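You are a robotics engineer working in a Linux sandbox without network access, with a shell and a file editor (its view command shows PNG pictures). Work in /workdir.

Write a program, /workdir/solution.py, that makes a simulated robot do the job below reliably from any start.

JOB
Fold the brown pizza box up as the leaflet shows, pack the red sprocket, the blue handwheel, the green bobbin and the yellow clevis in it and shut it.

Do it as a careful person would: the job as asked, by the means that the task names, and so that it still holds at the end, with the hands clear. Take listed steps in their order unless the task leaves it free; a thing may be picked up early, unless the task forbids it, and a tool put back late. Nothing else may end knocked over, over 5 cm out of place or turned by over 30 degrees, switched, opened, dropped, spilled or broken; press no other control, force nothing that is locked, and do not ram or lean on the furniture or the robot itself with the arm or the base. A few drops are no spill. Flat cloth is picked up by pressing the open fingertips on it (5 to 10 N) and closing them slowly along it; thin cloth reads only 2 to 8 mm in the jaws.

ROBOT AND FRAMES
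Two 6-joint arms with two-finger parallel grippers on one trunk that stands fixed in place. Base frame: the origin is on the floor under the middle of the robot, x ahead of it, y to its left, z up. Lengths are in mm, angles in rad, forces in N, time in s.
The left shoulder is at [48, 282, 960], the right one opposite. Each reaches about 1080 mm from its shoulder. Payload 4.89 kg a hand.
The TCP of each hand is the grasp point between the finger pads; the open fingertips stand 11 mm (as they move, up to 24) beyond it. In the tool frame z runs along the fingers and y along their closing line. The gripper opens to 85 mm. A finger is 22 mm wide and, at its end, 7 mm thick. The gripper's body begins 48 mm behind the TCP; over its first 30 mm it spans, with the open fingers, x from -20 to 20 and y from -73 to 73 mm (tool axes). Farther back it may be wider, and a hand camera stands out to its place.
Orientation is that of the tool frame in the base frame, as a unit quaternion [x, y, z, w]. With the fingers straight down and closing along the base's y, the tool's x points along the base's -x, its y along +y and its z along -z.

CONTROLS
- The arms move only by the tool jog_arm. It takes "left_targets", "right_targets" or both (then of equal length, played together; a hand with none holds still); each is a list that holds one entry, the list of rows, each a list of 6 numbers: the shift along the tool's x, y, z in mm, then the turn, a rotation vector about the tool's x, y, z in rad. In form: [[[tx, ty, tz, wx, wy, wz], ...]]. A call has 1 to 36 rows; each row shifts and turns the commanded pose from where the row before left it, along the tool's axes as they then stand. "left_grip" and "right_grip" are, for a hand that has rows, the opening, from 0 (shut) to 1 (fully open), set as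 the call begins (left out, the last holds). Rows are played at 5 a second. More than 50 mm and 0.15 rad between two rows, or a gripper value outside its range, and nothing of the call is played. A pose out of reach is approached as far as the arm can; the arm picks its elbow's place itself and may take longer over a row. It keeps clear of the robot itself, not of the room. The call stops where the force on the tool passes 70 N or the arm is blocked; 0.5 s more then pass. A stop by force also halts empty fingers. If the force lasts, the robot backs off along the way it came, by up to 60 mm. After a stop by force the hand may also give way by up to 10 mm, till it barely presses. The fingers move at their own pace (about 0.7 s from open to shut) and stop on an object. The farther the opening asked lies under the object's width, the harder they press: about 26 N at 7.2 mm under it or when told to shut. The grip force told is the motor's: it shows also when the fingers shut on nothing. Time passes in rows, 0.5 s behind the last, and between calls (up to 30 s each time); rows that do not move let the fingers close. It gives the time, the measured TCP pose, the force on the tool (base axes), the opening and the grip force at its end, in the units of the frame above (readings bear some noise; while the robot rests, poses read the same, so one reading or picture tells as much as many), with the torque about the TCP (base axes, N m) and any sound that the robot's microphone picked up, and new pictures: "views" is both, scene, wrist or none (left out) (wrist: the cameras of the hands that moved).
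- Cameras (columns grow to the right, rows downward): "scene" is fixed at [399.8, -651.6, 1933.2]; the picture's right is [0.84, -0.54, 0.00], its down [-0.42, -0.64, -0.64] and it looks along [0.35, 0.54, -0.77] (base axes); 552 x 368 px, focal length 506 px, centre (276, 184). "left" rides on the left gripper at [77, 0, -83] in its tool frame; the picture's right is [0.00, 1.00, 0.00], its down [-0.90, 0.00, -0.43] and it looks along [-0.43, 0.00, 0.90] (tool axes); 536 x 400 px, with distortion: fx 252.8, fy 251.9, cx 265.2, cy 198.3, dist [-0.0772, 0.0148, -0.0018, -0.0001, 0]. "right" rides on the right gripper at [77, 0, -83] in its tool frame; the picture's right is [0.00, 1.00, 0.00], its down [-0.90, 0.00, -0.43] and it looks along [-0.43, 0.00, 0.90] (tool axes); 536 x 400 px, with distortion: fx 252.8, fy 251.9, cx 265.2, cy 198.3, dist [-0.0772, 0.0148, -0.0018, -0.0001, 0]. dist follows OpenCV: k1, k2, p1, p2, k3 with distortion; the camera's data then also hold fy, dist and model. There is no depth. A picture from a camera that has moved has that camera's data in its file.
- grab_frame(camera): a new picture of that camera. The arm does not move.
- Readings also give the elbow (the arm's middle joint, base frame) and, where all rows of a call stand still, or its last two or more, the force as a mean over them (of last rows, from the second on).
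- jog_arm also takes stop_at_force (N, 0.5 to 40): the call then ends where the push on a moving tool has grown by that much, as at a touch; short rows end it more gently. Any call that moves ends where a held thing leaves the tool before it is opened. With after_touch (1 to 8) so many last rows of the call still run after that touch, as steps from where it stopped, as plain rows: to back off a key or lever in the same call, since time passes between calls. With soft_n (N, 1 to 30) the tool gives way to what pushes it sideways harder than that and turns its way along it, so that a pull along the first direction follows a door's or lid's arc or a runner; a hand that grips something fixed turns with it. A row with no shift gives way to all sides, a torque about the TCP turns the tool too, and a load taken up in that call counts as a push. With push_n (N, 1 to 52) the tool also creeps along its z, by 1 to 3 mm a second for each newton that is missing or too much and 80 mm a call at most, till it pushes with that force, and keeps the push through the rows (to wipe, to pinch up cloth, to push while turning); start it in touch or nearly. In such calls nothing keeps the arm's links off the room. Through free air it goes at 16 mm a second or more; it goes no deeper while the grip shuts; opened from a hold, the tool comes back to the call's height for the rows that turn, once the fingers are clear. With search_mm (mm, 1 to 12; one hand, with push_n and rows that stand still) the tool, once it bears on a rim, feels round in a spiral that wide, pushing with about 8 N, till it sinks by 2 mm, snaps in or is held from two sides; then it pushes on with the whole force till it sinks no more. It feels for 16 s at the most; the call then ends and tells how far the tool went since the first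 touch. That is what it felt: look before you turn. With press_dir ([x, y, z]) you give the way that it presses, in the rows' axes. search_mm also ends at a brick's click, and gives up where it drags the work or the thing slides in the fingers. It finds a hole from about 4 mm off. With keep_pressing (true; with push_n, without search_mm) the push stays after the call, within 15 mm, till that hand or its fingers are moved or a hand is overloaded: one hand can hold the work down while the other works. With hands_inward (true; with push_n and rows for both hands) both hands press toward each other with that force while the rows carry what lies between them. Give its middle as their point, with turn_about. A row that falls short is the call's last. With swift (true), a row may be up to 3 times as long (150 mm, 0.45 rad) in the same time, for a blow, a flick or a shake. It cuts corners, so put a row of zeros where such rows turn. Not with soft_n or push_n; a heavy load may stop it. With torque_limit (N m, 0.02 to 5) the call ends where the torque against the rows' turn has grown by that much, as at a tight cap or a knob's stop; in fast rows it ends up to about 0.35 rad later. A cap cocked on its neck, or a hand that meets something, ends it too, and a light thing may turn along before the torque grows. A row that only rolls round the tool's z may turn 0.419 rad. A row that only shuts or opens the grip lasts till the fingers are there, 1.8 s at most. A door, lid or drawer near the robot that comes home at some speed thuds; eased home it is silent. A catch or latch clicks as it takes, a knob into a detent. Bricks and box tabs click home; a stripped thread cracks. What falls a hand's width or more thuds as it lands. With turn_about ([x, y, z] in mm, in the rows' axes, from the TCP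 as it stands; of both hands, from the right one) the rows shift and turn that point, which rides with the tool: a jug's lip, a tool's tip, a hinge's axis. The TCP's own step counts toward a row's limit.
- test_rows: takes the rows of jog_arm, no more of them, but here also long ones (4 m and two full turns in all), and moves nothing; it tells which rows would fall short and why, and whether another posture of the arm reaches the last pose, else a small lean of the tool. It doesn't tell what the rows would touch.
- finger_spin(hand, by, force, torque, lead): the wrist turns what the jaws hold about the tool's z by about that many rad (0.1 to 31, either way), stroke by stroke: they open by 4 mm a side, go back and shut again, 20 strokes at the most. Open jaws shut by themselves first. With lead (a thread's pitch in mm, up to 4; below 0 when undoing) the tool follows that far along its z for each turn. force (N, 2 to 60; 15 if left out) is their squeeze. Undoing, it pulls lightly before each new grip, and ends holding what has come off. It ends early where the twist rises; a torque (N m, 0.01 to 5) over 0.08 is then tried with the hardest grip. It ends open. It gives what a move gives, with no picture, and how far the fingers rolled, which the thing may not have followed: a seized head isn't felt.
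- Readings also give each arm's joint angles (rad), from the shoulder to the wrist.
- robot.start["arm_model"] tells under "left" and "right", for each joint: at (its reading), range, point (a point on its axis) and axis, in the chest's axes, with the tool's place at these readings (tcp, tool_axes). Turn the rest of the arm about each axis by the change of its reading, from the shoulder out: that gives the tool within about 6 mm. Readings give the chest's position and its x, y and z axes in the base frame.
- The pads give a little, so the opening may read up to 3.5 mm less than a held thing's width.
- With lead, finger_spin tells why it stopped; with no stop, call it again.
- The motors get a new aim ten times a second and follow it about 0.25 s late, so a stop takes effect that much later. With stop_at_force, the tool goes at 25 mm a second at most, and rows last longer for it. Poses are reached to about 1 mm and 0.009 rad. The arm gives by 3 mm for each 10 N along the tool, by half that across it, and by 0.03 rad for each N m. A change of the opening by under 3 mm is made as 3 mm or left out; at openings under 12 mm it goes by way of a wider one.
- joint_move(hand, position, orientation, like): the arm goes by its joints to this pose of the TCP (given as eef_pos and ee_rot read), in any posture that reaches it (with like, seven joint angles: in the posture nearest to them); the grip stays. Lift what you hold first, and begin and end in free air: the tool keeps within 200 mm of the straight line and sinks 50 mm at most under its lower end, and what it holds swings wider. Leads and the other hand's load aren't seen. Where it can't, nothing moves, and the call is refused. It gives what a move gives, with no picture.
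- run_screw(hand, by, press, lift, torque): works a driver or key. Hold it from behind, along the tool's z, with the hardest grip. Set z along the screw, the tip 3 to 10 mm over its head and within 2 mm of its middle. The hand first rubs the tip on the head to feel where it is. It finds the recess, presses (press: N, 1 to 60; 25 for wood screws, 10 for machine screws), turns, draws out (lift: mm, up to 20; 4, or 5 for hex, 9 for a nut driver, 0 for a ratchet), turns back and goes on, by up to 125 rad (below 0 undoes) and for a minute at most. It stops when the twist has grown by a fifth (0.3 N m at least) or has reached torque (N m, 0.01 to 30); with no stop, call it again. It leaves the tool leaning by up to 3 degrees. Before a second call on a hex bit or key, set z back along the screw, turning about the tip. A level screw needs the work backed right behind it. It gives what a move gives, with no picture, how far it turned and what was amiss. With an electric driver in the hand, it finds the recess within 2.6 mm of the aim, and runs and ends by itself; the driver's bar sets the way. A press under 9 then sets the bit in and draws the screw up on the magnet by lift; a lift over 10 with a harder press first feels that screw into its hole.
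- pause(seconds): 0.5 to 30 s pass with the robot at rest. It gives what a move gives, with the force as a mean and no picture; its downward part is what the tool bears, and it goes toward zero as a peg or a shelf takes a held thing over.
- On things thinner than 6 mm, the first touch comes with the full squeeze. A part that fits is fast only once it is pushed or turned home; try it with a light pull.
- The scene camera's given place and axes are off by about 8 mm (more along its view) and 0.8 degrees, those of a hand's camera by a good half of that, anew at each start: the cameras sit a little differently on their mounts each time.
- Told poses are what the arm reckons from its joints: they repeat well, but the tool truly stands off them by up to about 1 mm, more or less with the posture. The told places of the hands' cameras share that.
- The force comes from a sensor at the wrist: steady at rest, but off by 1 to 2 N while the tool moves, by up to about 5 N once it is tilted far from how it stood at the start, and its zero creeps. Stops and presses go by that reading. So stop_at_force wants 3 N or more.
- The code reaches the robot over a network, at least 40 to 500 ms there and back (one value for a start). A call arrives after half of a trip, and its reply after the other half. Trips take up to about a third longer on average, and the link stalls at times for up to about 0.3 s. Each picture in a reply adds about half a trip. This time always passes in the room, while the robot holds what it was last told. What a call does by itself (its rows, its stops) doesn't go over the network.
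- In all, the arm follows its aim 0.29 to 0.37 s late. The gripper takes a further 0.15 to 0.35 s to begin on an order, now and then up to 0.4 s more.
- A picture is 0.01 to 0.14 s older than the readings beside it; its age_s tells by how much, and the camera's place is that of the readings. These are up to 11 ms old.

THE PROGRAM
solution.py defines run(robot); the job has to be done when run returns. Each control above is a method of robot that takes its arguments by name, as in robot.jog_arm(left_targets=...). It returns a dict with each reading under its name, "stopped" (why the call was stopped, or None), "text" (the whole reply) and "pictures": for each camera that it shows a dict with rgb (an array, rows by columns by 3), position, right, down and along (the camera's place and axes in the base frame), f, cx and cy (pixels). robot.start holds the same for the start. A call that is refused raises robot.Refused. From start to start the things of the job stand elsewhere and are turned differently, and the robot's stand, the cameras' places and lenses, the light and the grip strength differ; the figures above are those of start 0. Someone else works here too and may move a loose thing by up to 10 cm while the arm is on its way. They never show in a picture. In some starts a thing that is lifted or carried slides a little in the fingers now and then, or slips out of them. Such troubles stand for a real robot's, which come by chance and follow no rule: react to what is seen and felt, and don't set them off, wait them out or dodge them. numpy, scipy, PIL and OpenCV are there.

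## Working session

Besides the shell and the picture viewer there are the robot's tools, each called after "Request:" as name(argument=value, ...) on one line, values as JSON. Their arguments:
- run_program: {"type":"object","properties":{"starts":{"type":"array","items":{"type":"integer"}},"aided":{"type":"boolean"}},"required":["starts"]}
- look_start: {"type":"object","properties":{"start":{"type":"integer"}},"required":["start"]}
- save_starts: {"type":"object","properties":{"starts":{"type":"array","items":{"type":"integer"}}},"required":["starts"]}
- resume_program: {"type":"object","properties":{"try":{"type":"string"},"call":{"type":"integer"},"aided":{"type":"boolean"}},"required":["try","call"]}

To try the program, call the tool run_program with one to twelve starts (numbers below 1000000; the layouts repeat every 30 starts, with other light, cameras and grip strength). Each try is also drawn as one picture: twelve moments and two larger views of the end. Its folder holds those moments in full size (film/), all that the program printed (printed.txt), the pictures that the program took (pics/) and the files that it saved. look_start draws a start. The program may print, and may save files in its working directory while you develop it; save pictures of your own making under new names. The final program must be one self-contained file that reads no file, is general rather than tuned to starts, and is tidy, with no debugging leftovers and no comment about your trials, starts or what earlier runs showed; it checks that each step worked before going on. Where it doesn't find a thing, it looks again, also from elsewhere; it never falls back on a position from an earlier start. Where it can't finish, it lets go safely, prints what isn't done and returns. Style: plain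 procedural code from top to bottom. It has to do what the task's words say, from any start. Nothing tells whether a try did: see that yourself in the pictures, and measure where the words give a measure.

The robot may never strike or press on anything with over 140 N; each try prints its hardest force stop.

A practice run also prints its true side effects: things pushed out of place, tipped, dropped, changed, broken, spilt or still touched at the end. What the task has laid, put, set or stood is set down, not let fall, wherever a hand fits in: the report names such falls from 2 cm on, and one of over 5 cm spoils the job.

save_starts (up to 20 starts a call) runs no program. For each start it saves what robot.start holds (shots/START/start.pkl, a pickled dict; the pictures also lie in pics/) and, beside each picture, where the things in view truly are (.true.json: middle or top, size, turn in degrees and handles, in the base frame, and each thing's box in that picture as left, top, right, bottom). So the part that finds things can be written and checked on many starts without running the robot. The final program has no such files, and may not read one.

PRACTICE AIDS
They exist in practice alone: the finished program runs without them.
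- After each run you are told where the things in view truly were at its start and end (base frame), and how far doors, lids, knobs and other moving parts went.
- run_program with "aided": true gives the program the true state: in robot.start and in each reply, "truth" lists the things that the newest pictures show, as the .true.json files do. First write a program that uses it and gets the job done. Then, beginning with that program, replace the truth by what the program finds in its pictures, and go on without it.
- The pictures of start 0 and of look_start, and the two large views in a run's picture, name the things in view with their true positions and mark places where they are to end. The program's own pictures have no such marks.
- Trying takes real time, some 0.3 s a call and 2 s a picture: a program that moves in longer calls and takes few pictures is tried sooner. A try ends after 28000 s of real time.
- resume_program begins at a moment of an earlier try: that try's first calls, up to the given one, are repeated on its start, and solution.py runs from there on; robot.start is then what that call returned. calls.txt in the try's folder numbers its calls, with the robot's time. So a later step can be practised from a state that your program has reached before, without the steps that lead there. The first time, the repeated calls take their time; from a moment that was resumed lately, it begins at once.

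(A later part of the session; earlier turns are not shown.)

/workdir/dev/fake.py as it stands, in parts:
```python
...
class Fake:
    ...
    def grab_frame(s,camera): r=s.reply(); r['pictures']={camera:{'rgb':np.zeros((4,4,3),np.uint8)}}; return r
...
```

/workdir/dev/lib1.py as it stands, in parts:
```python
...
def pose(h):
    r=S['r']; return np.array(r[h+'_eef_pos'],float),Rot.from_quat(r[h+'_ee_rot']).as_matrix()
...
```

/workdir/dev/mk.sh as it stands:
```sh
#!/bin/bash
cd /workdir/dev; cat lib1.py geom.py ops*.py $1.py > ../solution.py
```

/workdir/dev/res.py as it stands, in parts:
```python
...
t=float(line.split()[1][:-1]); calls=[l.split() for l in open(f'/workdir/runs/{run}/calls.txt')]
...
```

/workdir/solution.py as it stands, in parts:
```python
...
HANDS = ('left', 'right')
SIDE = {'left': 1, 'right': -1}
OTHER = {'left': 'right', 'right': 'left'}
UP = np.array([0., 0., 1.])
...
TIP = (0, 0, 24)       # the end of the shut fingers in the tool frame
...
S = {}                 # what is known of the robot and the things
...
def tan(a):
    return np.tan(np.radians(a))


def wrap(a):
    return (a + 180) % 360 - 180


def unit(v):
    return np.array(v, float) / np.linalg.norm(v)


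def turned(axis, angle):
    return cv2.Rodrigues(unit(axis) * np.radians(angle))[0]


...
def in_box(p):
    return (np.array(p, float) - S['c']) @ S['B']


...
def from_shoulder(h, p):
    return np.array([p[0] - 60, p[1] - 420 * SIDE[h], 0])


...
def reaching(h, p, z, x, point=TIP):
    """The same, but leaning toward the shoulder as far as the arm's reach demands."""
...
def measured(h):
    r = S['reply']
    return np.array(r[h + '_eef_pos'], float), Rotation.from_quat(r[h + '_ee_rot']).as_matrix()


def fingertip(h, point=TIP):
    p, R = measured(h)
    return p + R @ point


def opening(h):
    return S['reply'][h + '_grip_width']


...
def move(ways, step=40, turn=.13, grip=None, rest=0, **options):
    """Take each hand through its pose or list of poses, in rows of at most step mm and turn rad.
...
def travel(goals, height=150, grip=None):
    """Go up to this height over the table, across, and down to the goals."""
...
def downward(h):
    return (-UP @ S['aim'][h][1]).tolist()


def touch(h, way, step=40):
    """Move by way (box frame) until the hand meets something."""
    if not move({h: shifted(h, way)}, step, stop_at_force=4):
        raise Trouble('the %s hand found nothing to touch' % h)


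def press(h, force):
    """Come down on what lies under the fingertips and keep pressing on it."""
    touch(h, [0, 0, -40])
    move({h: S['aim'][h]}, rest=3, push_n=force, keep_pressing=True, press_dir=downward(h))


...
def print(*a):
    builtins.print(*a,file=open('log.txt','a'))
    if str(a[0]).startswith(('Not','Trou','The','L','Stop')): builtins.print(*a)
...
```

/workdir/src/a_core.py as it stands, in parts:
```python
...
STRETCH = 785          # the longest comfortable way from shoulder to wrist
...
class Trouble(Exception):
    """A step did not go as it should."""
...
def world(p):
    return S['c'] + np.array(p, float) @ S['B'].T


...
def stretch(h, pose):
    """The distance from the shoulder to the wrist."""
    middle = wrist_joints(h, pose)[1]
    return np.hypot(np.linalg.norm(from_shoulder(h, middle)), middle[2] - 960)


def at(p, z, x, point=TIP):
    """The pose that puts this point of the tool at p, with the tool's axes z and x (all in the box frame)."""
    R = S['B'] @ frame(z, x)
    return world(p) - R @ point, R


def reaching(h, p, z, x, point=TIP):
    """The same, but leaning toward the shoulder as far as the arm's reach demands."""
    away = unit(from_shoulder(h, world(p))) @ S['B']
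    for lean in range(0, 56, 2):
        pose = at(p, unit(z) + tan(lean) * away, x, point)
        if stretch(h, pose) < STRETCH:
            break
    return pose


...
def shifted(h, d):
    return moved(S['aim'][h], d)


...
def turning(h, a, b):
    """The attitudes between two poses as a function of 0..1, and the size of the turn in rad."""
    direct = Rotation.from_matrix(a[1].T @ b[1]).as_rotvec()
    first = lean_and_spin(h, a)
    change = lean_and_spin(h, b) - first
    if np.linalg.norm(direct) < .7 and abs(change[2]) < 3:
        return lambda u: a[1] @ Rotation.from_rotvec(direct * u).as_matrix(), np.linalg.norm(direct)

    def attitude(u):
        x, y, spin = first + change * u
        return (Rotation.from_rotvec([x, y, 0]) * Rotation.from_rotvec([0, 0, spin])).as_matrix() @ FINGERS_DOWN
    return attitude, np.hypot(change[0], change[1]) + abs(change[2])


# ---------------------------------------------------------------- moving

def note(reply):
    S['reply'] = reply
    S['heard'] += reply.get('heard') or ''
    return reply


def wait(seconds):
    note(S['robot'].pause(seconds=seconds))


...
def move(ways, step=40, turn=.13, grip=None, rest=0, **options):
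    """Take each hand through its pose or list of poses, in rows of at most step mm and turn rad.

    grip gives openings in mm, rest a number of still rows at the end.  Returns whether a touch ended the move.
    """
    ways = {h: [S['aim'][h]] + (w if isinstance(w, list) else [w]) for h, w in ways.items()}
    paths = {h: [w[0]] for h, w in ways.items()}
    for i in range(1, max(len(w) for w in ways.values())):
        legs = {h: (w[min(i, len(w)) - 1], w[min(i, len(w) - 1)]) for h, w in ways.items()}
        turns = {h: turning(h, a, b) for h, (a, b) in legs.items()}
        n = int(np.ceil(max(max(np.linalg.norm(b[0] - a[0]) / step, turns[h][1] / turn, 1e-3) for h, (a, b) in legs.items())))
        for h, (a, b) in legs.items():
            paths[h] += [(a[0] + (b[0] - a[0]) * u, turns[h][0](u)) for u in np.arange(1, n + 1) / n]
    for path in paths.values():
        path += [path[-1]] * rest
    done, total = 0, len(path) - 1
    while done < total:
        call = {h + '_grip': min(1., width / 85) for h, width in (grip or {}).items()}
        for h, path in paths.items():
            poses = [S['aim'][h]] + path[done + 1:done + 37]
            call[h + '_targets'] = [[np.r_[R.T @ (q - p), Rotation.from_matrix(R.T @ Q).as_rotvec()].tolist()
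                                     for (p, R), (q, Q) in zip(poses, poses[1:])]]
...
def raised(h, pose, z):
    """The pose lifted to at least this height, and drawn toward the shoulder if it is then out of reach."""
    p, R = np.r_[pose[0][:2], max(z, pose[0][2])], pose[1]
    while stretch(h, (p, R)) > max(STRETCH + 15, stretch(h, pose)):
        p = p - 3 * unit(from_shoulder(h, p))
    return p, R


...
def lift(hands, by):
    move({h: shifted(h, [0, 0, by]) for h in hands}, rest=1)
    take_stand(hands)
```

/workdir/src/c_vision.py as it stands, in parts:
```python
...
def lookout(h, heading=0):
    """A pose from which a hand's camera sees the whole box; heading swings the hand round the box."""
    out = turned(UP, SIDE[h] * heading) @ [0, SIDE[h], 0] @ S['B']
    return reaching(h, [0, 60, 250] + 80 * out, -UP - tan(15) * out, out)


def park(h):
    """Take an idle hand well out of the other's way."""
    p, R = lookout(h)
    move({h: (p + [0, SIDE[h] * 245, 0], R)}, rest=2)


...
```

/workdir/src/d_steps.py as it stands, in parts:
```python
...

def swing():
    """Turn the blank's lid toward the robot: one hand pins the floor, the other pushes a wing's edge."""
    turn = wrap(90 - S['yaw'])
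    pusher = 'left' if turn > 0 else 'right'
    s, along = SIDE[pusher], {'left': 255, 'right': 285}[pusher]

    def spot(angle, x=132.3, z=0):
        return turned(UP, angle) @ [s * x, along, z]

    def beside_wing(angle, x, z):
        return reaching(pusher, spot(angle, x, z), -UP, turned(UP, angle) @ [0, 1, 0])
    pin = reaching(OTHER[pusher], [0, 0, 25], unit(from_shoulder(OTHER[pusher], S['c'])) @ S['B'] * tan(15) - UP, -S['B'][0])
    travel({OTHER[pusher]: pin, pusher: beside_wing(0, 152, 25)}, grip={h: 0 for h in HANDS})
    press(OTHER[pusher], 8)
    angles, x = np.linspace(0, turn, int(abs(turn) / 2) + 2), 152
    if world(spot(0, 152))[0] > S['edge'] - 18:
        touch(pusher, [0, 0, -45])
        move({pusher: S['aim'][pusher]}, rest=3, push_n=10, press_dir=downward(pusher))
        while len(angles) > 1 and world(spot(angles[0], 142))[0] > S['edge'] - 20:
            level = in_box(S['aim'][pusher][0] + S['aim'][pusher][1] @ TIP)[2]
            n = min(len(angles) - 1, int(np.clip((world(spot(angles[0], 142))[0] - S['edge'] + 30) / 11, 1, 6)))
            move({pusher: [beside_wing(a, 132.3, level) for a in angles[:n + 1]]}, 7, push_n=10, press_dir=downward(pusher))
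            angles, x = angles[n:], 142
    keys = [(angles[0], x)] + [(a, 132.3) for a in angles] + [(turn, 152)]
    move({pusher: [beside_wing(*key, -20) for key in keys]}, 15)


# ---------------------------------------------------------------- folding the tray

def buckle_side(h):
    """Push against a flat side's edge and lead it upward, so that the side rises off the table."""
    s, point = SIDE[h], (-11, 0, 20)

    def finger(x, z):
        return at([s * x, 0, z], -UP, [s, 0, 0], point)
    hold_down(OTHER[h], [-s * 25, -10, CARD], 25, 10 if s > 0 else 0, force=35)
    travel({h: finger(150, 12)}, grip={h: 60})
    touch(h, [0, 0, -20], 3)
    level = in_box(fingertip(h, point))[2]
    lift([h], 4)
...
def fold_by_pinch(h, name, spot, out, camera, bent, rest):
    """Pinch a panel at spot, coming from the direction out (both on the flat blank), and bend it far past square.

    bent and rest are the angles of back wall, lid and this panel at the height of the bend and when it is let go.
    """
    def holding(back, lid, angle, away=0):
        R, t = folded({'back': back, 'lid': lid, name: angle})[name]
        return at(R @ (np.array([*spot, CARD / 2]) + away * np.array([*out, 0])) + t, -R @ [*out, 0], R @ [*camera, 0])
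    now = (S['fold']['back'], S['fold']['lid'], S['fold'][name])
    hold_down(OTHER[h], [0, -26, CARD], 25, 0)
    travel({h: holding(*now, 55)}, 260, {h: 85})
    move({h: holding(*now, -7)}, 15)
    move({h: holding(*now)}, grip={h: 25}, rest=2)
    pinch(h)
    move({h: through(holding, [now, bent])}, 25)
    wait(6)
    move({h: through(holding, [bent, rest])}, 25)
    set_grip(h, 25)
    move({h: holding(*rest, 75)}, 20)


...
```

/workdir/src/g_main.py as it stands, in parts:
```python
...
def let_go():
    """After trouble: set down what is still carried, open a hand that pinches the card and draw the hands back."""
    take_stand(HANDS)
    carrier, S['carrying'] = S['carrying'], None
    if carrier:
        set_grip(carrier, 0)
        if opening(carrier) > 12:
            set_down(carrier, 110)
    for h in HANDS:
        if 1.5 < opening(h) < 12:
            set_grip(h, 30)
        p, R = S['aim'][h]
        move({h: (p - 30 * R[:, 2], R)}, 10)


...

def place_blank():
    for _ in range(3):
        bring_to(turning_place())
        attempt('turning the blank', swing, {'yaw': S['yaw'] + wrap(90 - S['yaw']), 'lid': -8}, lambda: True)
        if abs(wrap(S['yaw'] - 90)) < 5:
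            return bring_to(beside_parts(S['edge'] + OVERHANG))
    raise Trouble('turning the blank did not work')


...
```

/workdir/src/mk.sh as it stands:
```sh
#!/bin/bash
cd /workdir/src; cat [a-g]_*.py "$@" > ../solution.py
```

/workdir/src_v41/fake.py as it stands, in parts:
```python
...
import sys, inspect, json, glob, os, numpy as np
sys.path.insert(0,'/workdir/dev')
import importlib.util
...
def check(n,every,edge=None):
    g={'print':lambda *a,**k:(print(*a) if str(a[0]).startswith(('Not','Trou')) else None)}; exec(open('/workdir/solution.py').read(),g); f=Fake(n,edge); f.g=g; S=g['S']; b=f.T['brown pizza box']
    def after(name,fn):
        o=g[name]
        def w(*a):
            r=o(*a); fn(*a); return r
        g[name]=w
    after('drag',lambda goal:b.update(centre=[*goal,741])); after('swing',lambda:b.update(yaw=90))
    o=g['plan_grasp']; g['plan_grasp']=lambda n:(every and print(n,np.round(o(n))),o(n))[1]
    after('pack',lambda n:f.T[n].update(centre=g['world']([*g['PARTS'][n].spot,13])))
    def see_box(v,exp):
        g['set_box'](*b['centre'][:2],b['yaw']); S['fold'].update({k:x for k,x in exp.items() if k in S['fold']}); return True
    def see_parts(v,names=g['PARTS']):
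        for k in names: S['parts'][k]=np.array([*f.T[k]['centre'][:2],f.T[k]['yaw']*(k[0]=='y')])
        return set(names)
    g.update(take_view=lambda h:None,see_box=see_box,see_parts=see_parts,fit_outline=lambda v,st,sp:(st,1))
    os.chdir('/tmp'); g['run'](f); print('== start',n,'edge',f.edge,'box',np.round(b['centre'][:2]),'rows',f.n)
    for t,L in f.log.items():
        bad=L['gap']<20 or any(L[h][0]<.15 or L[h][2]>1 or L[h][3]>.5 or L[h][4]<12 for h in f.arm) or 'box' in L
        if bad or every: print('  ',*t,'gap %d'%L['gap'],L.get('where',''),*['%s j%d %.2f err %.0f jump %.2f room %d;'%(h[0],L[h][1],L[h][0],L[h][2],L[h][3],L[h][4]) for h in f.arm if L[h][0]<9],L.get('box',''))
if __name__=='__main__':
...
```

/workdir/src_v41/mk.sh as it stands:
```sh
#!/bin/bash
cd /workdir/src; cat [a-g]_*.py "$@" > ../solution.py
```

```bash
cd /workdir; cat > /tmp/body.py <<'EOF'
def sole(h):
    p,R=measured(h); return (p+R@TIP)[2]-11*abs(R[2,0])-7*abs(R[2,1])-S['table']
def rep(tag,h):
    p,R=measured(h); r=S['robot'].grab_frame(camera='scene'); b=[t for t in r.get('truth') or [] if t['name']=='brown pizza box']
    print('L',tag,in_box(fingertip(h)).round(1),'sole %.1f lean %.1f'%(sole(h),np.degrees(np.arccos(-R[2,2]))),'F',(np.array(S['reply'][h+'_force'])@S['B']).round(1),'w',opening(h),[(in_box(t['centre']).round(),t['yaw']) for t in b])
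def exp():
    turn = wrap(90 - S['yaw'])
    pusher = 'left' if turn > 0 else 'right'
    s, along = SIDE[pusher], {'left': 255, 'right': 285}[pusher]
    def spot(angle, x=132.3, z=0):
        return turned(UP, angle) @ [s * x, along, z]
    def beside_wing(angle, x, z):
        return reaching(pusher, spot(angle, x, z), -UP, turned(UP, angle) @ [0, 1, 0])
    pin = reaching(OTHER[pusher], [0, 0, 25], unit(from_shoulder(OTHER[pusher], S['c'])) @ S['B'] * tan(15) - UP, -S['B'][0])
    travel({OTHER[pusher]: pin, pusher: beside_wing(0, 152, 25)}, grip={h: 0 for h in HANDS})
    press(OTHER[pusher], 8)
    touch(pusher, [0, 0, -45]); rep('touch',pusher)
    move({pusher: S['aim'][pusher]}, rest=3, push_n=10, press_dir=downward(pusher)); rep('press',pusher)
    for a,x in ((0,132.3),(2,132.3),(4,132.3),(8,132.3),(12,132.3),(24,132.3)):
        level = in_box(S['aim'][pusher][0] + S['aim'][pusher][1] @ TIP)[2]
        move({pusher: [beside_wing(a, x, level)]}, 7, push_n=10, press_dir=downward(pusher)); rep(a,pusher)
        S['robot'].grab_frame(camera=pusher)
EOF
python3 dev/res.py 051_start462 4 'exp()'; cat /tmp/body.py >> solution.py
```

```text
4  115s sliding the box q0.98 [753.8 173.1 -28.3]
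call ['49', '50']
```

Request:
resume_program(try="051_start462", call=50, aided=true)

```text
start 462: the program ran to its end; ended at 144 s after 25 calls; force stops 0; side effects: order box is still touched; order box lid is still touched; order box right dust is still touched; picture: runs/053_start462/film.png
truly, at the start (base frame, mm): brown pizza box middle [796.0, 249.0, 741.0], turned -28.0 degrees; red sprocket middle [941.0, -323.0, 750.0], turned -3.0 degrees; brown pizza box inside top [797.0, 251.0, 743.0], turned -28.0 degrees; blue handwheel middle [822.0, -314.0, 751.0], turned 138.0 degrees; green bobbin middle [753.0, -211.0, 752.0], turned 141.0 degrees; yellow clevis middle [957.0, -217.0, 750.0], turned 93.0 degrees; brown pizza box left front ear middle [636.0, 196.0, 741.0], turned to -0.0 degrees (shut 90.0, open 0.0); brown pizza box left side middle [694.0, 304.0, 741.0], turned to 0.0 degrees (shut 90.0, open 0.0); brown pizza box front wall middle [739.0, 142.0, 741.0], turned to -0.0 degrees (shut 90.0, open 0.0); brown pizza box wall top middle [726.0, 118.0, 741.0], turned to -0.0 degrees (shut 90.0, open 0.0); brown pizza box inner wall middle [713.0, 94.0, 741.0], turned to 0.0 degrees (shut 90.0, open 0.0); brown pizza box left back ear middle [751.0, 411.0, 741.0], turned to 0.0 degrees (shut 90.0, open 0.0); brown pizza box right front ear middle [841.0, 87.0, 741.0], turned to -0.0 degrees (shut 90.0, open 0.0); brown pizza box back wall middle [853.0, 356.0, 741.0], turned to -0.0 degrees (shut 90.0, open 0.0); brown pizza box right side middle [899.0, 195.0, 741.0], turned to 0.0 degrees (shut 90.0, open 0.0); brown pizza box right back ear middle [955.0, 301.0, 741.0], turned to 0.0 degrees (shut 90.0, open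 0.0)
truly, at the end (base frame, mm): brown pizza box middle [751.0, 178.0, 741.0], turned -16.0 degrees; red sprocket middle [941.0, -323.0, 750.0], turned -3.0 degrees; brown pizza box inside top [751.0, 180.0, 743.0], turned -16.0 degrees; blue handwheel middle [822.0, -314.0, 751.0], turned 138.0 degrees; green bobbin middle [753.0, -211.0, 752.0], turned 141.0 degrees; yellow clevis middle [957.0, -217.0, 750.0], turned 93.0 degrees; brown pizza box right lid wing middle [918.0, 380.0, 742.0], turned to 0.0 degrees (shut 90.0, open 0.0); brown pizza box lid middle [815.0, 406.0, 741.0], turned to 0.0 degrees (shut 90.0, open 0.0); brown pizza box front wall middle [718.0, 61.0, 742.0], turned to 0.0 degrees (shut 90.0, open 0.0); brown pizza box lid flap middle [846.0, 513.0, 741.0], turned to 0.0 degrees (shut 90.0, open 0.0); brown pizza box right side middle [862.0, 146.0, 742.0], turned to 0.0 degrees (shut 90.0, open 0.0); brown pizza box left side middle [639.0, 210.0, 742.0], turned to 0.0 degrees (shut 90.0, open 0.0); brown pizza box back wall middle [784.0, 295.0, 741.0], turned to -0.0 degrees (shut 90.0, open 0.0); brown pizza box right back ear middle [895.0, 262.0, 742.0], turned to 0.0 degrees (shut 90.0, open 0.0); brown pizza box right front ear middle [829.0, 28.0, 742.0], turned to 0.0 degrees (shut 90.0, open 0.0); brown pizza box left front ear middle [606.0, 92.0, 742.0], turned to 0.0 degrees (shut 90.0, open 0.0)
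truly, parts that move: brown pizza box left front ear turns from 90 (shut) to 0 (open) degrees: -0 at the start, -0 to -0 on the way, 0 at the end; brown pizza box left side turns from 90 (shut) to 0 (open) degrees: 0 at the start, 0 to 0 on the way, 0 at the end; brown pizza box front wall turns from 90 (shut) to 0 (open) degrees: -0 at the start, -0 to -0 on the way, 0 at the end; brown pizza box wall top turns from 90 (shut) to 0 (open) degrees: -0 at the start, -0 to -0 on the way, -0 at the end; brown pizza box inner wall turns from 90 (shut) to 0 (open) degrees: 0 at the start, 0 to 0 on the way, -0 at the end; brown pizza box left back ear turns from 90 (shut) to 0 (open) degrees: 0 at the start, 0 to 0 on the way, 0 at the end; brown pizza box right front ear turns from 90 (shut) to 0 (open) degrees: -0 at the start, -0 to -0 on the way, 0 at the end; brown pizza box back wall turns from 90 (shut) to 0 (open) degrees: -0 at the start, -0 to -0 on the way, -0 at the end
L touch [152.9 255.    2.3] sole -0.6 lean 16.2 F [ 0.7 -0.8  1.4] w 0.0 [(array([-1., -0.,  1.]), -28.0)]
L press [153.1 255.    2.4] sole -0.6 lean 16.3 F [-1.9 -2.3  9.6] w 0.0 [(array([-1., -0.,  1.]), -28.0)]
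L 0 [134.4 254.1   1.7] sole -0.6 lean 12.5 F [ 5.2 -0.6  8.8] w 0.0 [(array([-1., -0.,  1.]), -28.0)]
L 2 [124.8 258.1   2.7] sole 0.9 lean 10.0 F [ 6.  -4.2 11.7] w 0.0 [(array([-1.,  0.,  1.]), -27.0)]
L 4 [115.5 262.7   3.5] sole 1.7 lean 10.1 F [ 6.6 -3.4 11.6] w 0.0 [(array([-2.,  1.,  1.]), -26.0)]
L 8 [ 97.6 270.2   3.1] sole 2.1 lean 5.8 F [ 4.3 -3.   8.9] w 0.0 [(array([-3.,  2.,  1.]), -23.0)]
L 12 [ 77.4 276.2   3.2] sole 2.5 lean 3.8 F [ 4.9 -1.7  8.1] w 0.0 [(array([-3.,  2.,  1.]), -21.0)]
L 24 [ 19.  286.2   3. ] sole 3.0 lean 0.2 F [ 5.2 -2.   9.3] w 0.0 [(array([-5.,  3.,  1.]), -16.0)]
```

```bash
cd /workdir; tail -12 runs/051_start618/calls.txt | cut -c1-250; cat runs/051_start618/printed.txt; tail -8 runs/051_start681/calls.txt | cut -c1-250; cat runs/051_start681/printed.txt; cat dev/fake.py | head -60
```

```text
18 35.4 s grab_frame
19 39.0 s jog_arm
20 39.2 s grab_frame
21 44.5 s jog_arm
22 47.1 s jog_arm
23 47.2 s grab_frame
24 51.4 s jog_arm
25 51.5 s grab_frame
26 54.5 s jog_arm
27 56.0 s jog_arm
28 57.4 s jog_arm
29 58.3 s jog_arm
Stopped: right hand out of reach, approached as far as the arm can.  Not done: finding the things, placing the blank, folding the tray, folding the lid, packing the parts, shutting the box.
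The hands could not be drawn clear: left hand out of reach, approached as far as the arm can
22 45.9 s jog_arm
23 46.0 s grab_frame
24 50.1 s jog_arm
25 50.2 s grab_frame
26 52.9 s jog_arm
27 54.4 s jog_arm
28 56.0 s jog_arm
29 57.1 s jog_arm
Stopped: right hand out of reach, approached as far as the arm can.  Not done: finding the things, placing the blank, folding the tray, folding the lid, packing the parts, shutting the box.
The hands could not be drawn clear: left hand out of reach, approached as far as the arm can
"""Offline kinematic checker: python fake.py edge y0 [file]  -> joint limits, reach, hand-hand clearance per calling function."""
import sys, pickle, inspect, numpy as np
from scipy.spatial.transform import Rotation as Rot
START=pickle.load(open('/workdir/shots/0/start.pkl','rb')); CH=np.array([0,0,960.])
IDX=[0,1,3,4,5,6]
class Arm:
    def __init__(s,h):
        m=START['arm_model'][h]; s.q0=np.array(m['at'])[IDX]; s.q=s.q0.copy(); s.P=np.array(m['point'])[IDX]+CH; s.A=np.array(m['axis'])[IDX]
        s.A/=np.linalg.norm(s.A,axis=1)[:,None]; s.rng=np.array(m['range'])[IDX]; s.t=np.array(m['tcp'])+CH; s.R0=np.array(m['tool_axes']).T
    def fk(s,q):
        R=np.eye(3); t=np.zeros(3); P=[]; A=[]
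        for p,a,d in zip(s.P,s.A,q-s.q0):
            P.append(R@p+t); A.append(R@a); Q=Rot.from_rotvec(a*d).as_matrix(); t=R@(p-Q@p)+t; R=R@Q
        return R@s.t+t,R@s.R0,np.array(P),np.array(A)
    def ik(s,p,R):
        q=s.q.copy()
        for i in range(25):
            t,Q,P,A=s.fk(q); e=np.r_[(p-t)/300,Rot.from_matrix(R@Q.T).as_rotvec()]
            if np.linalg.norm(e)<2e-4: break
            J=np.vstack([np.cross(A,t-P).T/300,A.T]); q+=np.clip(J.T@np.linalg.solve(J@J.T+1e-4*np.eye(6),e),-.3,.3)
        s.jump=np.abs(q-s.q).max(); s.q=q; s.err=np.linalg.norm(e)*300; s.JP,s.JA=P,A
    def spheres(s,p,R,w):
        P,A=s.JP,s.JA; C=[]
        def cap(a,b,r):
            for u in np.linspace(0,1,int(np.linalg.norm(b-a)/(r*.6))+2): C.append(np.r_[a+(b-a)*u,r])
        cap(P[1],P[2]-A[1]*((P[2]-P[1])@A[1]),62); cap(P[2],P[3],46); d=(P[4]-P[3])/np.linalg.norm(P[4]-P[3]); cap(P[3]-20*d,P[4],44)
        W=p-242*R[:,2]; d=(W-P[4])/np.linalg.norm(W-P[4]); cap(P[4]-20*d,W,42); cap(W-20*R[:,2],p-115*R[:,2],42)
        H=hand(w); return np.vstack([C,np.c_[p+H[:,:3]@R.T,H[:,3]]])
def hand(w):
    H=[]; t=24-13*(w/85)**2.7
    def cap(a,b,r):
        a,b=np.array(a,float),np.array(b,float)
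        for u in np.linspace(0,1,int(np.linalg.norm(b-a)/(r*.8))+2): H.append(np.r_[a+(b-a)*u,r])
    k=np.array([56+12*w/85,-58-8*w/85])
    for g in (1,-1):
        for x in (-7,0,7):
            cap([x,g*(w/2+3.7),t-3.7],[x,g*(w/2+4),t-35],3.9); cap([x*.8,g*(w/2+8),t-22],[x*.8,g*(w/2+12),t-40],5)
            cap([x*.9,g*(w/2+16),t-43],[x*.9,g*k[0],k[1]],7)
        for x in (-13,13): cap([x,g*(w/2+10),t-44],[x,g*13,-72],6.5)
        cap([0,g*k[0],k[1]],[0,g*32,-82],9)
    cap([0,-15,-78],[0,15,-78],24); cap([0,0,-105],[0,0,-112],38)
    cap([40,0,-108],[85,0,-95],7); cap([84,-6,-94],[84,6,-94],19); cap([-45,-6,-92],[-45,6,-108],18)
    return np.array(H)
class Fake:
    class Refused(Exception): pass
    def __init__(s,edge,y0,yaw=90):
        s.edge=edge; s.box=[edge+117,y0,741]; s.yaw=yaw; s.arm={h:Arm(h) for h in ('left','right')}; s.w={h:85. for h in s.arm}; s.pose={}; s.log={}; s.n=0
        for h,g in (('left',1),('right',-1)):
            t=np.array([520,g*400,994.]); a=s.arm[h]
            for u in np.linspace(0,1,8): a.ik(a.t+(t-a.t)*u,a.R0)
            s.pose[h]=(t,np.diag([-1.,1,-1]))
        s.start=s.reply()
    def reply(s,stopped=None):
        r={'stopped':stopped,'text':'','truth':[{'name':'brown pizza box','centre':s.box,'yaw':s.yaw,'tilt':0}]+[{'name':n,'centre':np.array([s.edge+x,y,750]),'yaw':65} for n,x,y in (('red sprocket',350,-289),('blue handwheel',60,-170),('green bobbin',200,-400),('yellow clevis',330,-100))],'time_s':s.n*.2}
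        for h,(p,R) in s.pose.items():
            r[h+'_eef_pos']=p.copy(); r[h+'_ee_rot']=Rot.from_matrix(R).as_quat(); r[h+'_force']=np.zeros(3); r[h+'_wrist_torque']=np.zeros(3); r[h+'_grip_width']=s.w[h]; r[h+'_finger_force']=0; r[h+'_joint angles']=np.insert(s.arm[h].q,2,0)
        return r
    def grab_frame(s,camera): r=s.reply(); r['pictures']={camera:{'rgb':np.zeros((4,4,3),np.uint8)}}; return r
    def pause(s,seconds): s.n+=seconds*5; return s.reply()
    def jog_arm(s,**k):
```

```bash
cd /workdir; cp -r src src_v53
python3 - <<'EOF'
import sys; sys.path.insert(0,'/workdir/dev'); from sub import sub
sub('a_core.py','''def at(p, z, x, point=TIP):''','''def within_reach(h, pose, *others):
    """The pose, drawn toward the shoulder if it would stretch the arm too far and more than the other poses do."""
    (p, R), most = pose, max([STRETCH + 15] + [stretch(h, other) for other in others])
    while (excess := stretch(h, (p, R)) - most) > .5:
        p = p - excess * unit(from_shoulder(h, p))
    return p, R


def at(p, z, x, point=TIP):''')
sub('a_core.py','''def reaching(h, p, z, x, point=TIP):
    """The same, but leaning toward the shoulder as far as the arm's reach demands."""
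    away = unit(from_shoulder(h, world(p))) @ S['B']
''','''def reaching(h, p, z, x, point=TIP, away=None):
    """The same, but with the fingers tilted away from the shoulder as far as the arm's reach demands."""
    if away is None:
        away = unit(from_shoulder(h, world(p))) @ S['B']
''')
sub('a_core.py','''    return attitude, np.hypot(change[0], change[1]) + abs(change[2])

''','''    return attitude, np.hypot(change[0], change[1]) + abs(change[2])


def course(h, a, b, step, turn):
    """The poses between two poses as a function of 0..1, and the number of rows that they need."""
    attitude, size = turning(h, a, b)

    def pose_at(u):
        return within_reach(h, (a[0] + (b[0] - a[0]) * u, attitude(u)), a, b)
    parts = int(size / turn) + 1
    paces = np.diff([pose_at(u)[0] for u in np.linspace(0, 1, parts + 1)], axis=0)
    return pose_at, int(np.ceil(max(np.linalg.norm(paces, axis=1).max() * parts / step, parts)))

''')
sub('a_core.py','''        legs = {h: (w[min(i, len(w)) - 1], w[min(i, len(w) - 1)]) for h, w in ways.items()}
        turns = {h: turning(h, a, b) for h, (a, b) in legs.items()}
        n = int(np.ceil(max(max(np.linalg.norm(b[0] - a[0]) / step, turns[h][1] / turn, 1e-3) for h, (a, b) in legs.items())))
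        for h, (a, b) in legs.items():
            paths[h] += [(a[0] + (b[0] - a[0]) * u, turns[h][0](u)) for u in np.arange(1, n + 1) / n]
''','''        legs = {h: course(h, w[min(i, len(w)) - 1], w[min(i, len(w) - 1)], step, turn) for h, w in ways.items()}
        n = max(rows for _, rows in legs.values())
        for h, (pose_at, _) in legs.items():
            paths[h] += [pose_at(u) for u in np.arange(1, n + 1) / n]
''')
sub('a_core.py','''    p, R = np.r_[pose[0][:2], max(z, pose[0][2])], pose[1]
    while stretch(h, (p, R)) > max(STRETCH + 15, stretch(h, pose)):
        p = p - 3 * unit(from_shoulder(h, p))
    return p, R
''','''    return within_reach(h, (np.r_[pose[0][:2], max(z, pose[0][2])], pose[1]), pose)
''')
sub('a_core.py','''    move({h: shifted(h, [0, 0, by]) for h in hands}, rest=1)''','''    move({h: raised(h, S['aim'][h], S['aim'][h][0][2] + by) for h in hands}, rest=1)''')
sub('c_vision.py','''    return reaching(h, [0, 60, 250] + 80 * out, -UP - tan(15) * out, out)''','''    return within_reach(h, reaching(h, [0, 60, 250] + 80 * out, -UP - tan(15) * out, out))''')
sub('c_vision.py','''    move({h: (p + [0, SIDE[h] * 245, 0], R)}, rest=2)''','''    move({h: within_reach(h, (p + [0, SIDE[h] * 245, 0], R))}, rest=2)''')
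sub('g_main.py','''        move({h: (p - 30 * R[:, 2], R)}, 10)''','''        move({h: within_reach(h, (p - 30 * R[:, 2], R))}, 10)''')
EOF
python3 --version; grep -n "reaching" src/e_pack.py
```

```text
Python 3.13.15
145:        move({'right': reaching('right', [*place_in_box(name), 280], tan(25) * ahead - UP, ahead, CAMERA)}, rest=2)
156:    travel({h: reaching(h, [*aim, 95], -UP, [SIDE[h], 0, 0])}, grip={h: 0})
```

```bash
cd /workdir; python3 - <<'EOF'
import sys; sys.path.insert(0,'/workdir/dev'); from sub import sub
sub('a_core.py','''    parts = int(size / turn) + 1
    paces = np.diff([pose_at(u)[0] for u in np.linspace(0, 1, parts + 1)], axis=0)
    return pose_at, int(np.ceil(max(np.linalg.norm(paces, axis=1).max() * parts / step, parts)))
''','''    rows = int(size / turn) + 1
    paces = np.diff([pose_at(u)[0] for u in np.linspace(0, 1, 3 * rows + 1)], axis=0) * 3 * rows
    return pose_at, max(rows, int(np.ceil(np.linalg.norm(paces, axis=1).max() / step - 1e-6)))
''')
s=open('src/d_steps.py').read()
a=s.index('def swing():'); b=s.index('# ---------------------------------------------------------------- folding the tray')
s=s[:a]+'''def swing():
    """Turn the blank's lid toward the robot: one hand pins the floor, the other pushes a wing's edge.

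    The pushing fingers lean only square to that edge, so that both their leading corners stay on the table.
    """
    turn = wrap(90 - S['yaw'])
    pusher = 'left' if turn > 0 else 'right'
    s, along = SIDE[pusher], {'left': 255, 'right': 285}[pusher]
    toe = (0, -7 * s, 24)

    def spot(angle, x, z=0):
        return turned(UP, angle) @ [s * x, along, z]

    def beside_wing(angle, x, z):
        across, lengthways, _ = turned(UP, angle).T
        return reaching(pusher, spot(angle, x, z), -UP, lengthways, toe, s * across)

    def inside_edge(angle, x):
        return world(spot(angle, x))[0] - S['edge']
    pin = reaching(OTHER[pusher], [0, 0, 25], unit(from_shoulder(OTHER[pusher], S['c'])) @ S['B'] * tan(15) - UP, -S['B'][0])
    travel({OTHER[pusher]: pin, pusher: beside_wing(0, 145, 25)}, grip={h: 0 for h in HANDS})
    press(OTHER[pusher], 8)
    angles, x = np.linspace(0, turn, int(abs(turn) / 2) + 2), 145
    if inside_edge(0, 152) > -18:
        touch(pusher, [0, 0, -45])
        ground = fingertip(pusher, toe)[2]
        move({pusher: S['aim'][pusher]}, rest=3, push_n=10, press_dir=downward(pusher))
        while len(angles) > 1 and inside_edge(angles[0], 142) > -20:
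            level = in_box(S['aim'][pusher][0] + S['aim'][pusher][1] @ toe)[2]
            n = min(len(angles) - 1, int(np.clip((inside_edge(angles[0], 142) + 30) / 11, 1, 6)))
            move({pusher: [beside_wing(a, 125.3, level) for a in angles[:n + 1]]}, 7, push_n=10, press_dir=downward(pusher))
            angles, x = angles[n:], 135
            if fingertip(pusher, toe)[2] > ground + 2.2:
                raise Trouble('the fingers have climbed onto the card')
    keys = [(angles[0], x)] + [(a, 125.3) for a in angles] + [(turn, 145)]
    move({pusher: [beside_wing(*key, -20) for key in keys]}, 15)


'''+s[b:]
open('src/d_steps.py','w').write(s)
sub('d_steps.py',"S['fold']['lid'], S['fold'][name])","S['fold']['lid'], max(S['fold'][name], -8))")
sub('g_main.py','''def place_blank():
    for _ in range(3):''','''def place_blank():
    for _ in range(6):''')
EOF
cd src; ./mk.sh; (time python3 fake.py 12 18 21 4 24 25 > /tmp/f1.txt 2>&1 &  python3 fake.py 26 27 28 29 7 23 > /tmp/f2.txt 2>&1; wait) 2>&1 | tail -3; cat /tmp/f1.txt /tmp/f2.txt | cut -c1-220
```

```text
real	4m6.477s
user	3m34.287s
sys	0m28.150s
== start 12 edge 629 box [741. 170.] rows 3149
   folding the right front ear withdraw gap 12 (642, (-6, -56, -58, 7), (-6, -52, -54, 7)) l j3 0.48 err 0 jump 0.18 room 141; r j7 0.97 err 0 jump 0.08 room 62; 
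   bending the inner wall curl_front gap 12 (893, (-45, 0, -100, 18), (-45, -6, -92, 18)) l j3 0.70 err 0 jump 0.22 room 53; r j7 0.89 err 0 jump 0.16 room 24; 
   locking the front wall lock_front gap 4 (928, (-45, 0, -100, 18), (0, 56, -58, 9)) l j3 0.61 err 0 jump 0.20 room 46; r j2 0.85 err 0 jump 0.16 room 24; 
   locking the front wall withdraw gap 3 (642, (-45, -6, -92, 18), (0, 56, -58, 9)) l j3 0.76 err 0 jump 0.11 room 92; r j3 0.67 err 0 jump 0.11 room 109; {'l:inner': -1}
== start 18 edge 584 box [745 170] rows 3197
   folding the right front ear withdraw gap 16 (642, (0, -56, -58, 9), (-6, -56, -58, 7)) l j3 0.48 err 0 jump 0.21 room 140; r j7 0.97 err 0 jump 0.08 room 62; 
   bending the inner wall curl_front gap 12 (893, (-45, 0, -100, 18), (-45, -6, -92, 18)) l j3 0.95 err 0 jump 0.22 room 53; r j7 0.89 err 0 jump 0.16 room 24; 
   locking the front wall lock_front gap 4 (928, (-45, 0, -100, 18), (0, 56, -58, 9)) l j3 0.77 err 0 jump 0.18 room 46; r j7 0.87 err 0 jump 0.16 room 24; 
   locking the front wall withdraw gap 3 (642, (-45, -6, -92, 18), (0, 56, -58, 9)) l j7 0.97 err 0 jump 0.10 room 92; r j7 0.87 err 0 jump 0.11 room 109; {'l:inner': -1}
== start 21 edge 584 box [745 170] rows 3166
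   folding the right front ear withdraw gap 16 (642, (0, -56, -58, 9), (-6, -56, -58, 7)) l j3 0.48 err 0 jump 0.21 room 140; r j7 0.97 err 0 jump 0.08 room 62; 
   bending the inner wall curl_front gap 12 (893, (-45, 0, -100, 18), (-45, -6, -92, 18)) l j3 0.95 err 0 jump 0.22 room 53; r j7 0.89 err 0 jump 0.16 room 24; 
   locking the front wall lock_front gap 4 (928, (-45, 0, -100, 18), (0, 56, -58, 9)) l j3 0.77 err 0 jump 0.18 room 46; r j7 0.87 err 0 jump 0.16 room 24; 
   locking the front wall withdraw gap 3 (642, (-45, -6, -92, 18), (0, 56, -58, 9)) l j7 0.97 err 0 jump 0.10 room 92; r j7 0.87 err 0 jump 0.11 room 109; {'l:inner': -1}
== start 4 edge 680 box [792. 170.] rows 3153
   folding the right front ear fold_ear gap 19 (836, (-7, -119, -242, 42), (0, 0, -188, 42)) l j3 0.56 err 0 jump 0.18 room 39; r j3 0.80 err 0 jump 0.24 room 23; {'l:right side': 2}
   folding the right front ear withdraw gap 11 (642, (-6, -56, -58, 7), (-6, -48, -50, 7)) l j3 0.48 err 0 jump 0.15 room 141; r j3 0.80 err 0 jump 0.08 room 62; 
   bending the inner wall curl_front gap 12 (893, (-45, 0, -100, 18), (-45, -5, -92, 18)) l j3 0.54 err 0 jump 0.22 room 53; r j3 0.80 err 0 jump 0.16 room 24; 
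   locking the front wall lock_front gap 8 (928, (-45, 0, -100, 18), (0, 56, -58, 9)) l j3 0.60 err 0 jump 0.19 room 46; r j3 0.65 err 0 jump 0.16 room 24; 
   locking the front wall withdraw gap 10 (642, (-45, -6, -92, 18), (0, 56, -58, 9)) l j3 0.48 err 0 jump 0.10 room 85; r j3 0.49 err 0 jump 0.12 room 101; {'l:inner': -5}
== start 24 edge 584 box [745 170] rows 3227
   folding the right front ear withdraw gap 16 (642, (0, -56, -58, 9), (-6, -56, -58, 7)) l j3 0.48 err 0 jump 0.21 room 140; r j7 0.97 err 0 jump 0.08 room 62; 
   bending the inner wall curl_front gap 12 (893, (-45, 0, -100, 18), (-45, -6, -92, 18)) l j3 0.95 err 0 jump 0.22 room 53; r j7 0.89 err 0 jump 0.16 room 24; 
   locking the front wall lock_front gap 4 (928, (-45, 0, -100, 18), (0, 56, -58, 9)) l j3 0.77 err 0 jump 0.18 room 46; r j7 0.87 err 0 jump 0.16 room 24; 
   locking the front wall withdraw gap 3 (642, (-45, -6, -92, 18), (0, 56, -58, 9)) l j7 0.97 err 0 jump 0.10 room 92; r j7 0.87 err 0 jump 0.11 room 109; {'l:inner': -1}
== start 25 edge 584 box [745 170] rows 3130
   folding the right front ear withdraw gap 16 (642, (0, -56, -58, 9), (-6, -56, -58, 7)) l j3 0.48 err 0 jump 0.21 room 140; r j7 0.97 err 0 jump 0.08 room 62; 
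   bending the inner wall curl_front gap 12 (893, (-45, 0, -100, 18), (-45, -6, -92, 18)) l j3 0.95 err 0 jump 0.22 room 53; r j7 0.89 err 0 jump 0.16 room 24; 
   locking the front wall lock_front gap 4 (928, (-45, 0, -100, 18), (0, 56, -58, 9)) l j3 0.77 err 0 jump 0.18 room 46; r j7 0.87 err 0 jump 0.16 room 24; 
   locking the front wall withdraw gap 3 (642, (-45, -6, -92, 18), (0, 56, -58, 9)) l j7 0.97 err 0 jump 0.10 room 92; r j7 0.87 err 0 jump 0.11 room 109; {'l:inner': -1}
== start 26 edge 584 box [745 170] rows 3138
   folding the right front ear withdraw gap 16 (642, (0, -56, -58, 9), (-6, -56, -58, 7)) l j3 0.48 err 0 jump 0.21 room 140; r j7 0.97 err 0 jump 0.08 room 62; 
   bending the inner wall curl_front gap 12 (893, (-45, 0, -100, 18), (-45, -6, -92, 18)) l j3 0.95 err 0 jump 0.22 room 53; r j7 0.89 err 0 jump 0.16 room 24; 
   locking the front wall lock_front gap 4 (928, (-45, 0, -100, 18), (0, 56, -58, 9)) l j3 0.77 err 0 jump 0.18 room 46; r j7 0.87 err 0 jump 0.16 room 24; 
   locking the front wall withdraw gap 3 (642, (-45, -6, -92, 18), (0, 56, -58, 9)) l j7 0.97 err 0 jump 0.10 room 92; r j7 0.87 err 0 jump 0.11 room 109; {'l:inner': -1}
== start 27 edge 584 box [745 170] rows 3167
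   folding the right front ear withdraw gap 16 (642, (0, -56, -58, 9), (-6, -56, -58, 7)) l j3 0.48 err 0 jump 0.21 room 140; r j7 0.97 err 0 jump 0.08 room 62; 
   bending the inner wall curl_front gap 12 (893, (-45, 0, -100, 18), (-45, -6, -92, 18)) l j3 0.95 err 0 jump 0.22 room 53; r j7 0.89 err 0 jump 0.16 room 24; 
   locking the front wall lock_front gap 4 (928, (-45, 0, -100, 18), (0, 56, -58, 9)) l j3 0.77 err 0 jump 0.18 room 46; r j7 0.87 err 0 jump 0.16 room 24; 
   locking the front wall withdraw gap 3 (642, (-45, -6, -92, 18), (0, 56, -58, 9)) l j7 0.97 err 0 jump 0.10 room 92; r j7 0.87 err 0 jump 0.11 room 109; {'l:inner': -1}
== start 28 edge 584 box [745 170] rows 3175
   folding the right front ear withdraw gap 16 (642, (0, -56, -58, 9), (-6, -56, -58, 7)) l j3 0.48 err 0 jump 0.21 room 140; r j7 0.97 err 0 jump 0.08 room 62; 
   bending the inner wall curl_front gap 12 (893, (-45, 0, -100, 18), (-45, -5, -92, 18)) l j3 0.95 err 0 jump 0.22 room 53; r j7 0.89 err 0 jump 0.16 room 24; 
   locking the front wall lock_front gap 4 (928, (-45, 0, -100, 18), (0, 56, -58, 9)) l j3 0.77 err 0 jump 0.18 room 46; r j7 0.87 err 0 jump 0.16 room 24; 
   locking the front wall withdraw gap 3 (642, (-45, -6, -92, 18), (0, 56, -58, 9)) l j7 0.97 err 0 jump 0.10 room 92; r j7 0.87 err 0 jump 0.11 room 109; {'l:inner': -1}
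== start 29 edge 584 box [745 170] rows 3241
   folding the right front ear withdraw gap 16 (642, (0, -56, -58, 9), (-6, -56, -58, 7)) l j3 0.48 err 0 jump 0.21 room 140; r j7 0.97 err 0 jump 0.08 room 62; 
   bending the inner wall curl_front gap 12 (893, (-45, 0, -100, 18), (-45, -6, -92, 18)) l j3 0.95 err 0 jump 0.22 room 53; r j7 0.89 err 0 jump 0.16 room 24; 
   locking the front wall lock_front gap 4 (928, (-45, 0, -100, 18), (0, 56, -58, 9)) l j3 0.77 err 0 jump 0.18 room 46; r j7 0.87 err 0 jump 0.16 room 24; 
   locking the front wall withdraw gap 3 (642, (-45, -6, -92, 18), (0, 56, -58, 9)) l j7 0.97 err 0 jump 0.10 room 92; r j7 0.87 err 0 jump 0.11 room 109; {'l:inner': -1}
== start 7 edge 584 box [745 170] rows 3248
   folding the right front ear withdraw gap 16 (642, (0, -56, -58, 9), (-6, -56, -58, 7)) l j3 0.48 err 0 jump 0.21 room 140; r j7 0.97 err 0 jump 0.08 room 62; 
   bending the inner wall curl_front gap 12 (893, (-45, 0, -100, 18), (-45, -6, -92, 18)) l j3 0.95 err 0 jump 0.22 room 53; r j7 0.89 err 0 jump 0.16 room 24; 
   locking the front wall lock_front gap 4 (928, (-45, 0, -100, 18), (0, 56, -58, 9)) l j3 0.77 err 0 jump 0.18 room 46; r j7 0.87 err 0 jump 0.16 room 24; 
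   locking the front wall withdraw gap 3 (642, (-45, -6, -92, 18), (0, 56, -58, 9)) l j7 0.97 err 0 jump 0.10 room 92; r j7 0.87 err 0 jump 0.11 room 109; {'l:inner': -1}
== start 23 edge 680 box [792. 170.] rows 3105
   folding the right front ear fold_ear gap 19 (836, (-7, -119, -242, 42), (0, 0, -188, 42)) l j3 0.56 err 0 jump 0.18 room 39; r j3 0.80 err 0 jump 0.24 room 23; {'l:right side': 2}
   folding the right front ear withdraw gap 11 (642, (-6, -56, -58, 7), (-6, -48, -50, 7)) l j3 0.48 err 0 jump 0.15 room 141; r j3 0.80 err 0 jump 0.08 room 62; 
   bending the inner wall curl_front gap 12 (893, (-45, 0, -100, 18), (-45, -6, -92, 18)) l j3 0.54 err 0 jump 0.22 room 53; r j3 0.80 err 0 jump 0.16 room 24; 
   locking the front wall lock_front gap 8 (928, (-45, 0, -100, 18), (0, 56, -58, 9)) l j3 0.60 err 0 jump 0.19 room 46; r j3 0.65 err 0 jump 0.16 room 24; 
   locking the front wall withdraw gap 10 (642, (-45, -6, -92, 18), (0, 56, -58, 9)) l j3 0.48 err 0 jump 0.10 room 85; r j3 0.49 err 0 jump 0.12 room 101; {'l:inner': -5}
```

```bash
cd /workdir; sed -i "s/        if bad or every: print/        if (bad and not (t[0] in ('folding the right front ear','bending the inner wall','locking the front wall') and L['gap']>0 and max(L[h][2] for h in f.arm)<1)) or every: print/" src/fake.py; python3 dev/res.py 051_start462 4 "trace('swing',cams=('scene',),hands=('left',)); place_blank()"; python3 - <<'EOF'
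import re
s=open('/workdir/solution.py').read()
print(s[-900:])
EOF
```

```text
4  115s sliding the box q0.98 [753.8 173.1 -28.3]
call ['49', '50']
llen']=name
    look({}); tell(name)
    if not packed(name): attempt('packing the '+name,lambda:pack(name),{},lambda:packed(name),6)
    for _ in range(2):
        tell(name)
        if S['fallen'] == name: attempt('setting the %s down' % name, lambda: pack(name), {}, lambda: True)
    tell(name)
def run(robot):
    restore(robot,634,[753.8, 173.1, -28.3],{'front': -0.1, 'top': -0.1, 'inner': -0.1, 'back': 0.1, 'lid': -0.0, 'flap': -0.3, 'left side': -0.3, 'left front ear': 0.0, 'left back ear': 0.0, 'left wing': -1.0, 'right side': 0.8, 'right front ear': -0.2, 'right back ear': -0.0, 'right wing': 0.4},[-0.109, -0.287, -1.966, 0.097, 0.085, 0.582, -4.442, -2.67, 7.984, -0.137, -0.217, -0.266],739.800095999712)
    S['parts']={n:np.array(v) for n,v in {}.items()}
    try:
        trace('swing',cams=('scene',),hands=('left',)); place_blank()
    except Trouble as t: print('Not done',t)
```

Request:
resume_program(try="051_start462", call=50, aided=true)

```text
start 462: the program ran to its end; ended at 220 s after 53 calls; force stops 0; side effects: none; picture: runs/054_start462/film.png
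truly, at the start (base frame, mm): brown pizza box middle [796.0, 249.0, 741.0], turned -28.0 degrees; red sprocket middle [941.0, -323.0, 750.0], turned -3.0 degrees; brown pizza box inside top [797.0, 251.0, 743.0], turned -28.0 degrees; blue handwheel middle [822.0, -314.0, 751.0], turned 138.0 degrees; green bobbin middle [753.0, -211.0, 752.0], turned 141.0 degrees; yellow clevis middle [957.0, -217.0, 750.0], turned 93.0 degrees; brown pizza box left front ear middle [636.0, 196.0, 741.0], turned to -0.0 degrees (shut 90.0, open 0.0); brown pizza box left side middle [694.0, 304.0, 741.0], turned to 0.0 degrees (shut 90.0, open 0.0); brown pizza box front wall middle [739.0, 142.0, 741.0], turned to -0.0 degrees (shut 90.0, open 0.0); brown pizza box wall top middle [726.0, 118.0, 741.0], turned to -0.0 degrees (shut 90.0, open 0.0); brown pizza box inner wall middle [713.0, 94.0, 741.0], turned to 0.0 degrees (shut 90.0, open 0.0); brown pizza box left back ear middle [751.0, 411.0, 741.0], turned to 0.0 degrees (shut 90.0, open 0.0); brown pizza box right front ear middle [841.0, 87.0, 741.0], turned to -0.0 degrees (shut 90.0, open 0.0); brown pizza box back wall middle [853.0, 356.0, 741.0], turned to -0.0 degrees (shut 90.0, open 0.0); brown pizza box right side middle [899.0, 195.0, 741.0], turned to 0.0 degrees (shut 90.0, open 0.0); brown pizza box right back ear middle [955.0, 301.0, 741.0], turned to 0.0 degrees (shut 90.0, open 0.0)
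truly, at the end (base frame, mm): brown pizza box middle [744.0, 169.0, 742.0], turned 90.0 degrees; red sprocket middle [941.0, -323.0, 750.0], turned -3.0 degrees; brown pizza box inside top [743.0, 169.0, 743.0], turned 90.0 degrees; blue handwheel middle [822.0, -314.0, 751.0], turned 138.0 degrees; green bobbin middle [753.0, -211.0, 752.0], turned 141.0 degrees; yellow clevis middle [957.0, -217.0, 750.0], turned 93.0 degrees; brown pizza box left back ear middle [624.0, 52.0, 742.0], turned to 0.1 degrees (shut 90.0, open 0.0); brown pizza box right back ear middle [623.0, 284.0, 742.0], turned to 0.0 degrees (shut 90.0, open 0.0); brown pizza box left side middle [745.0, 53.0, 742.0], turned to 1.2 degrees (shut 90.0, open 0.0); brown pizza box right side middle [744.0, 285.0, 742.0], turned to 0.0 degrees (shut 90.0, open 0.0); brown pizza box back wall middle [623.0, 168.0, 741.0], turned to -2.1 degrees (shut 90.0, open 0.0); brown pizza box right lid wing middle [505.0, 274.0, 725.0], turned to 0.9 degrees (shut 90.0, open 0.0); brown pizza box left lid wing middle [505.0, 62.0, 725.0], turned to 0.0 degrees (shut 90.0, open 0.0); brown pizza box left front ear middle [867.0, 53.0, 742.0], turned to 0.5 degrees (shut 90.0, open 0.0); brown pizza box right front ear middle [866.0, 285.0, 742.0], turned to 0.1 degrees (shut 90.0, open 0.0); brown pizza box lid middle [508.0, 168.0, 726.0], turned to -7.1 degrees (shut 90.0, open 0.0)
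truly, parts that move: brown pizza box left front ear turns from 90 (shut) to 0 (open) degrees: -0 at the start, -0 to 0.5 on the way, 0.5 at the end; brown pizza box left side turns from 90 (shut) to 0 (open) degrees: 0 at the start, 0 to 1.2 on the way, 1.2 at the end; brown pizza box front wall turns from 90 (shut) to 0 (open) degrees: -0 at the start, -0 to 0.3 on the way, 0.3 at the end; brown pizza box wall top turns from 90 (shut) to 0 (open) degrees: -0 at the start, -0 to -0 on the way, -0 at the end; brown pizza box inner wall turns from 90 (shut) to 0 (open) degrees: 0 at the start, 0 to 0 on the way, -0 at the end; brown pizza box left back ear turns from 90 (shut) to 0 (open) degrees: 0 at the start, 0 to 0.1 on the way, 0.1 at the end; brown pizza box right front ear turns from 90 (shut) to 0 (open) degrees: -0 at the start, -0 to 0.1 on the way, 0.1 at the end; brown pizza box back wall turns from 90 (shut) to 0 (open) degrees: -0 at the start, -2.5 to 2.7 on the way, -2.1 at the end
L765 l [151 256  27] F[ 0 -1  1] w0  {'lw': 0, 'rs': 0, 'front': 0, 'ls': 0, 'back': 0, 'top': 0, 'lbe': 0, 'lid': 0, 'rfe': 0, 'box': [-1, 0, 1, -28]} 
L765 l [151 256  28] F[ 0 -1  0] w0  {} 
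L768 l [151 255   1] F[ 1 -1  2] w0  {} 
L770 l [152 255   1] F[-2 -2 10] w0  {} 
L774 l [ 79 276   0] F[ 5 -2  8] w0  {'flap': 0, 'lfe': 0, 'box': [-5, 1, 1, -18]} 
L774 l [ 21 286   0] F[ 6 -1  8] w0  {'box': [-9, 1, 1, -6]} 
L774 l [-39 285   0] F[7 1 9] w0  {'box': [-12, 1, 1, 5]} 
L774 l [-96 271   0] F[ 7  3 10] w0  {'box': [-14, -1, 1, 16]} 
L774 l [-150  246    0] F[ 7  4 11] w0  {'box': [-16, -4, 1, 28]} 
L774 l [-197  209    0] F[5 4 8] w0  {'inner': 0, 'box': [-17, -7, 1, 40]} 
L774 l [-237  163   -4] F[1 4 5] w0  {'lw': 1, 'lid': -3, 'back': 1, 'box': [-16, -10, 1, 52]} 
L774 l [-242  156   -5] F[1 4 5] w0  {'lw': 3, 'lid': -7, 'back': 3, 'box': [-16, -10, 1, 54]} 
L779 l [-297   10  -20] F[ 0 -1  0] w0  {'lw': 1, 'rs': 1, 'back': -2, 'box': [-9, -16, 1, 89]}
```

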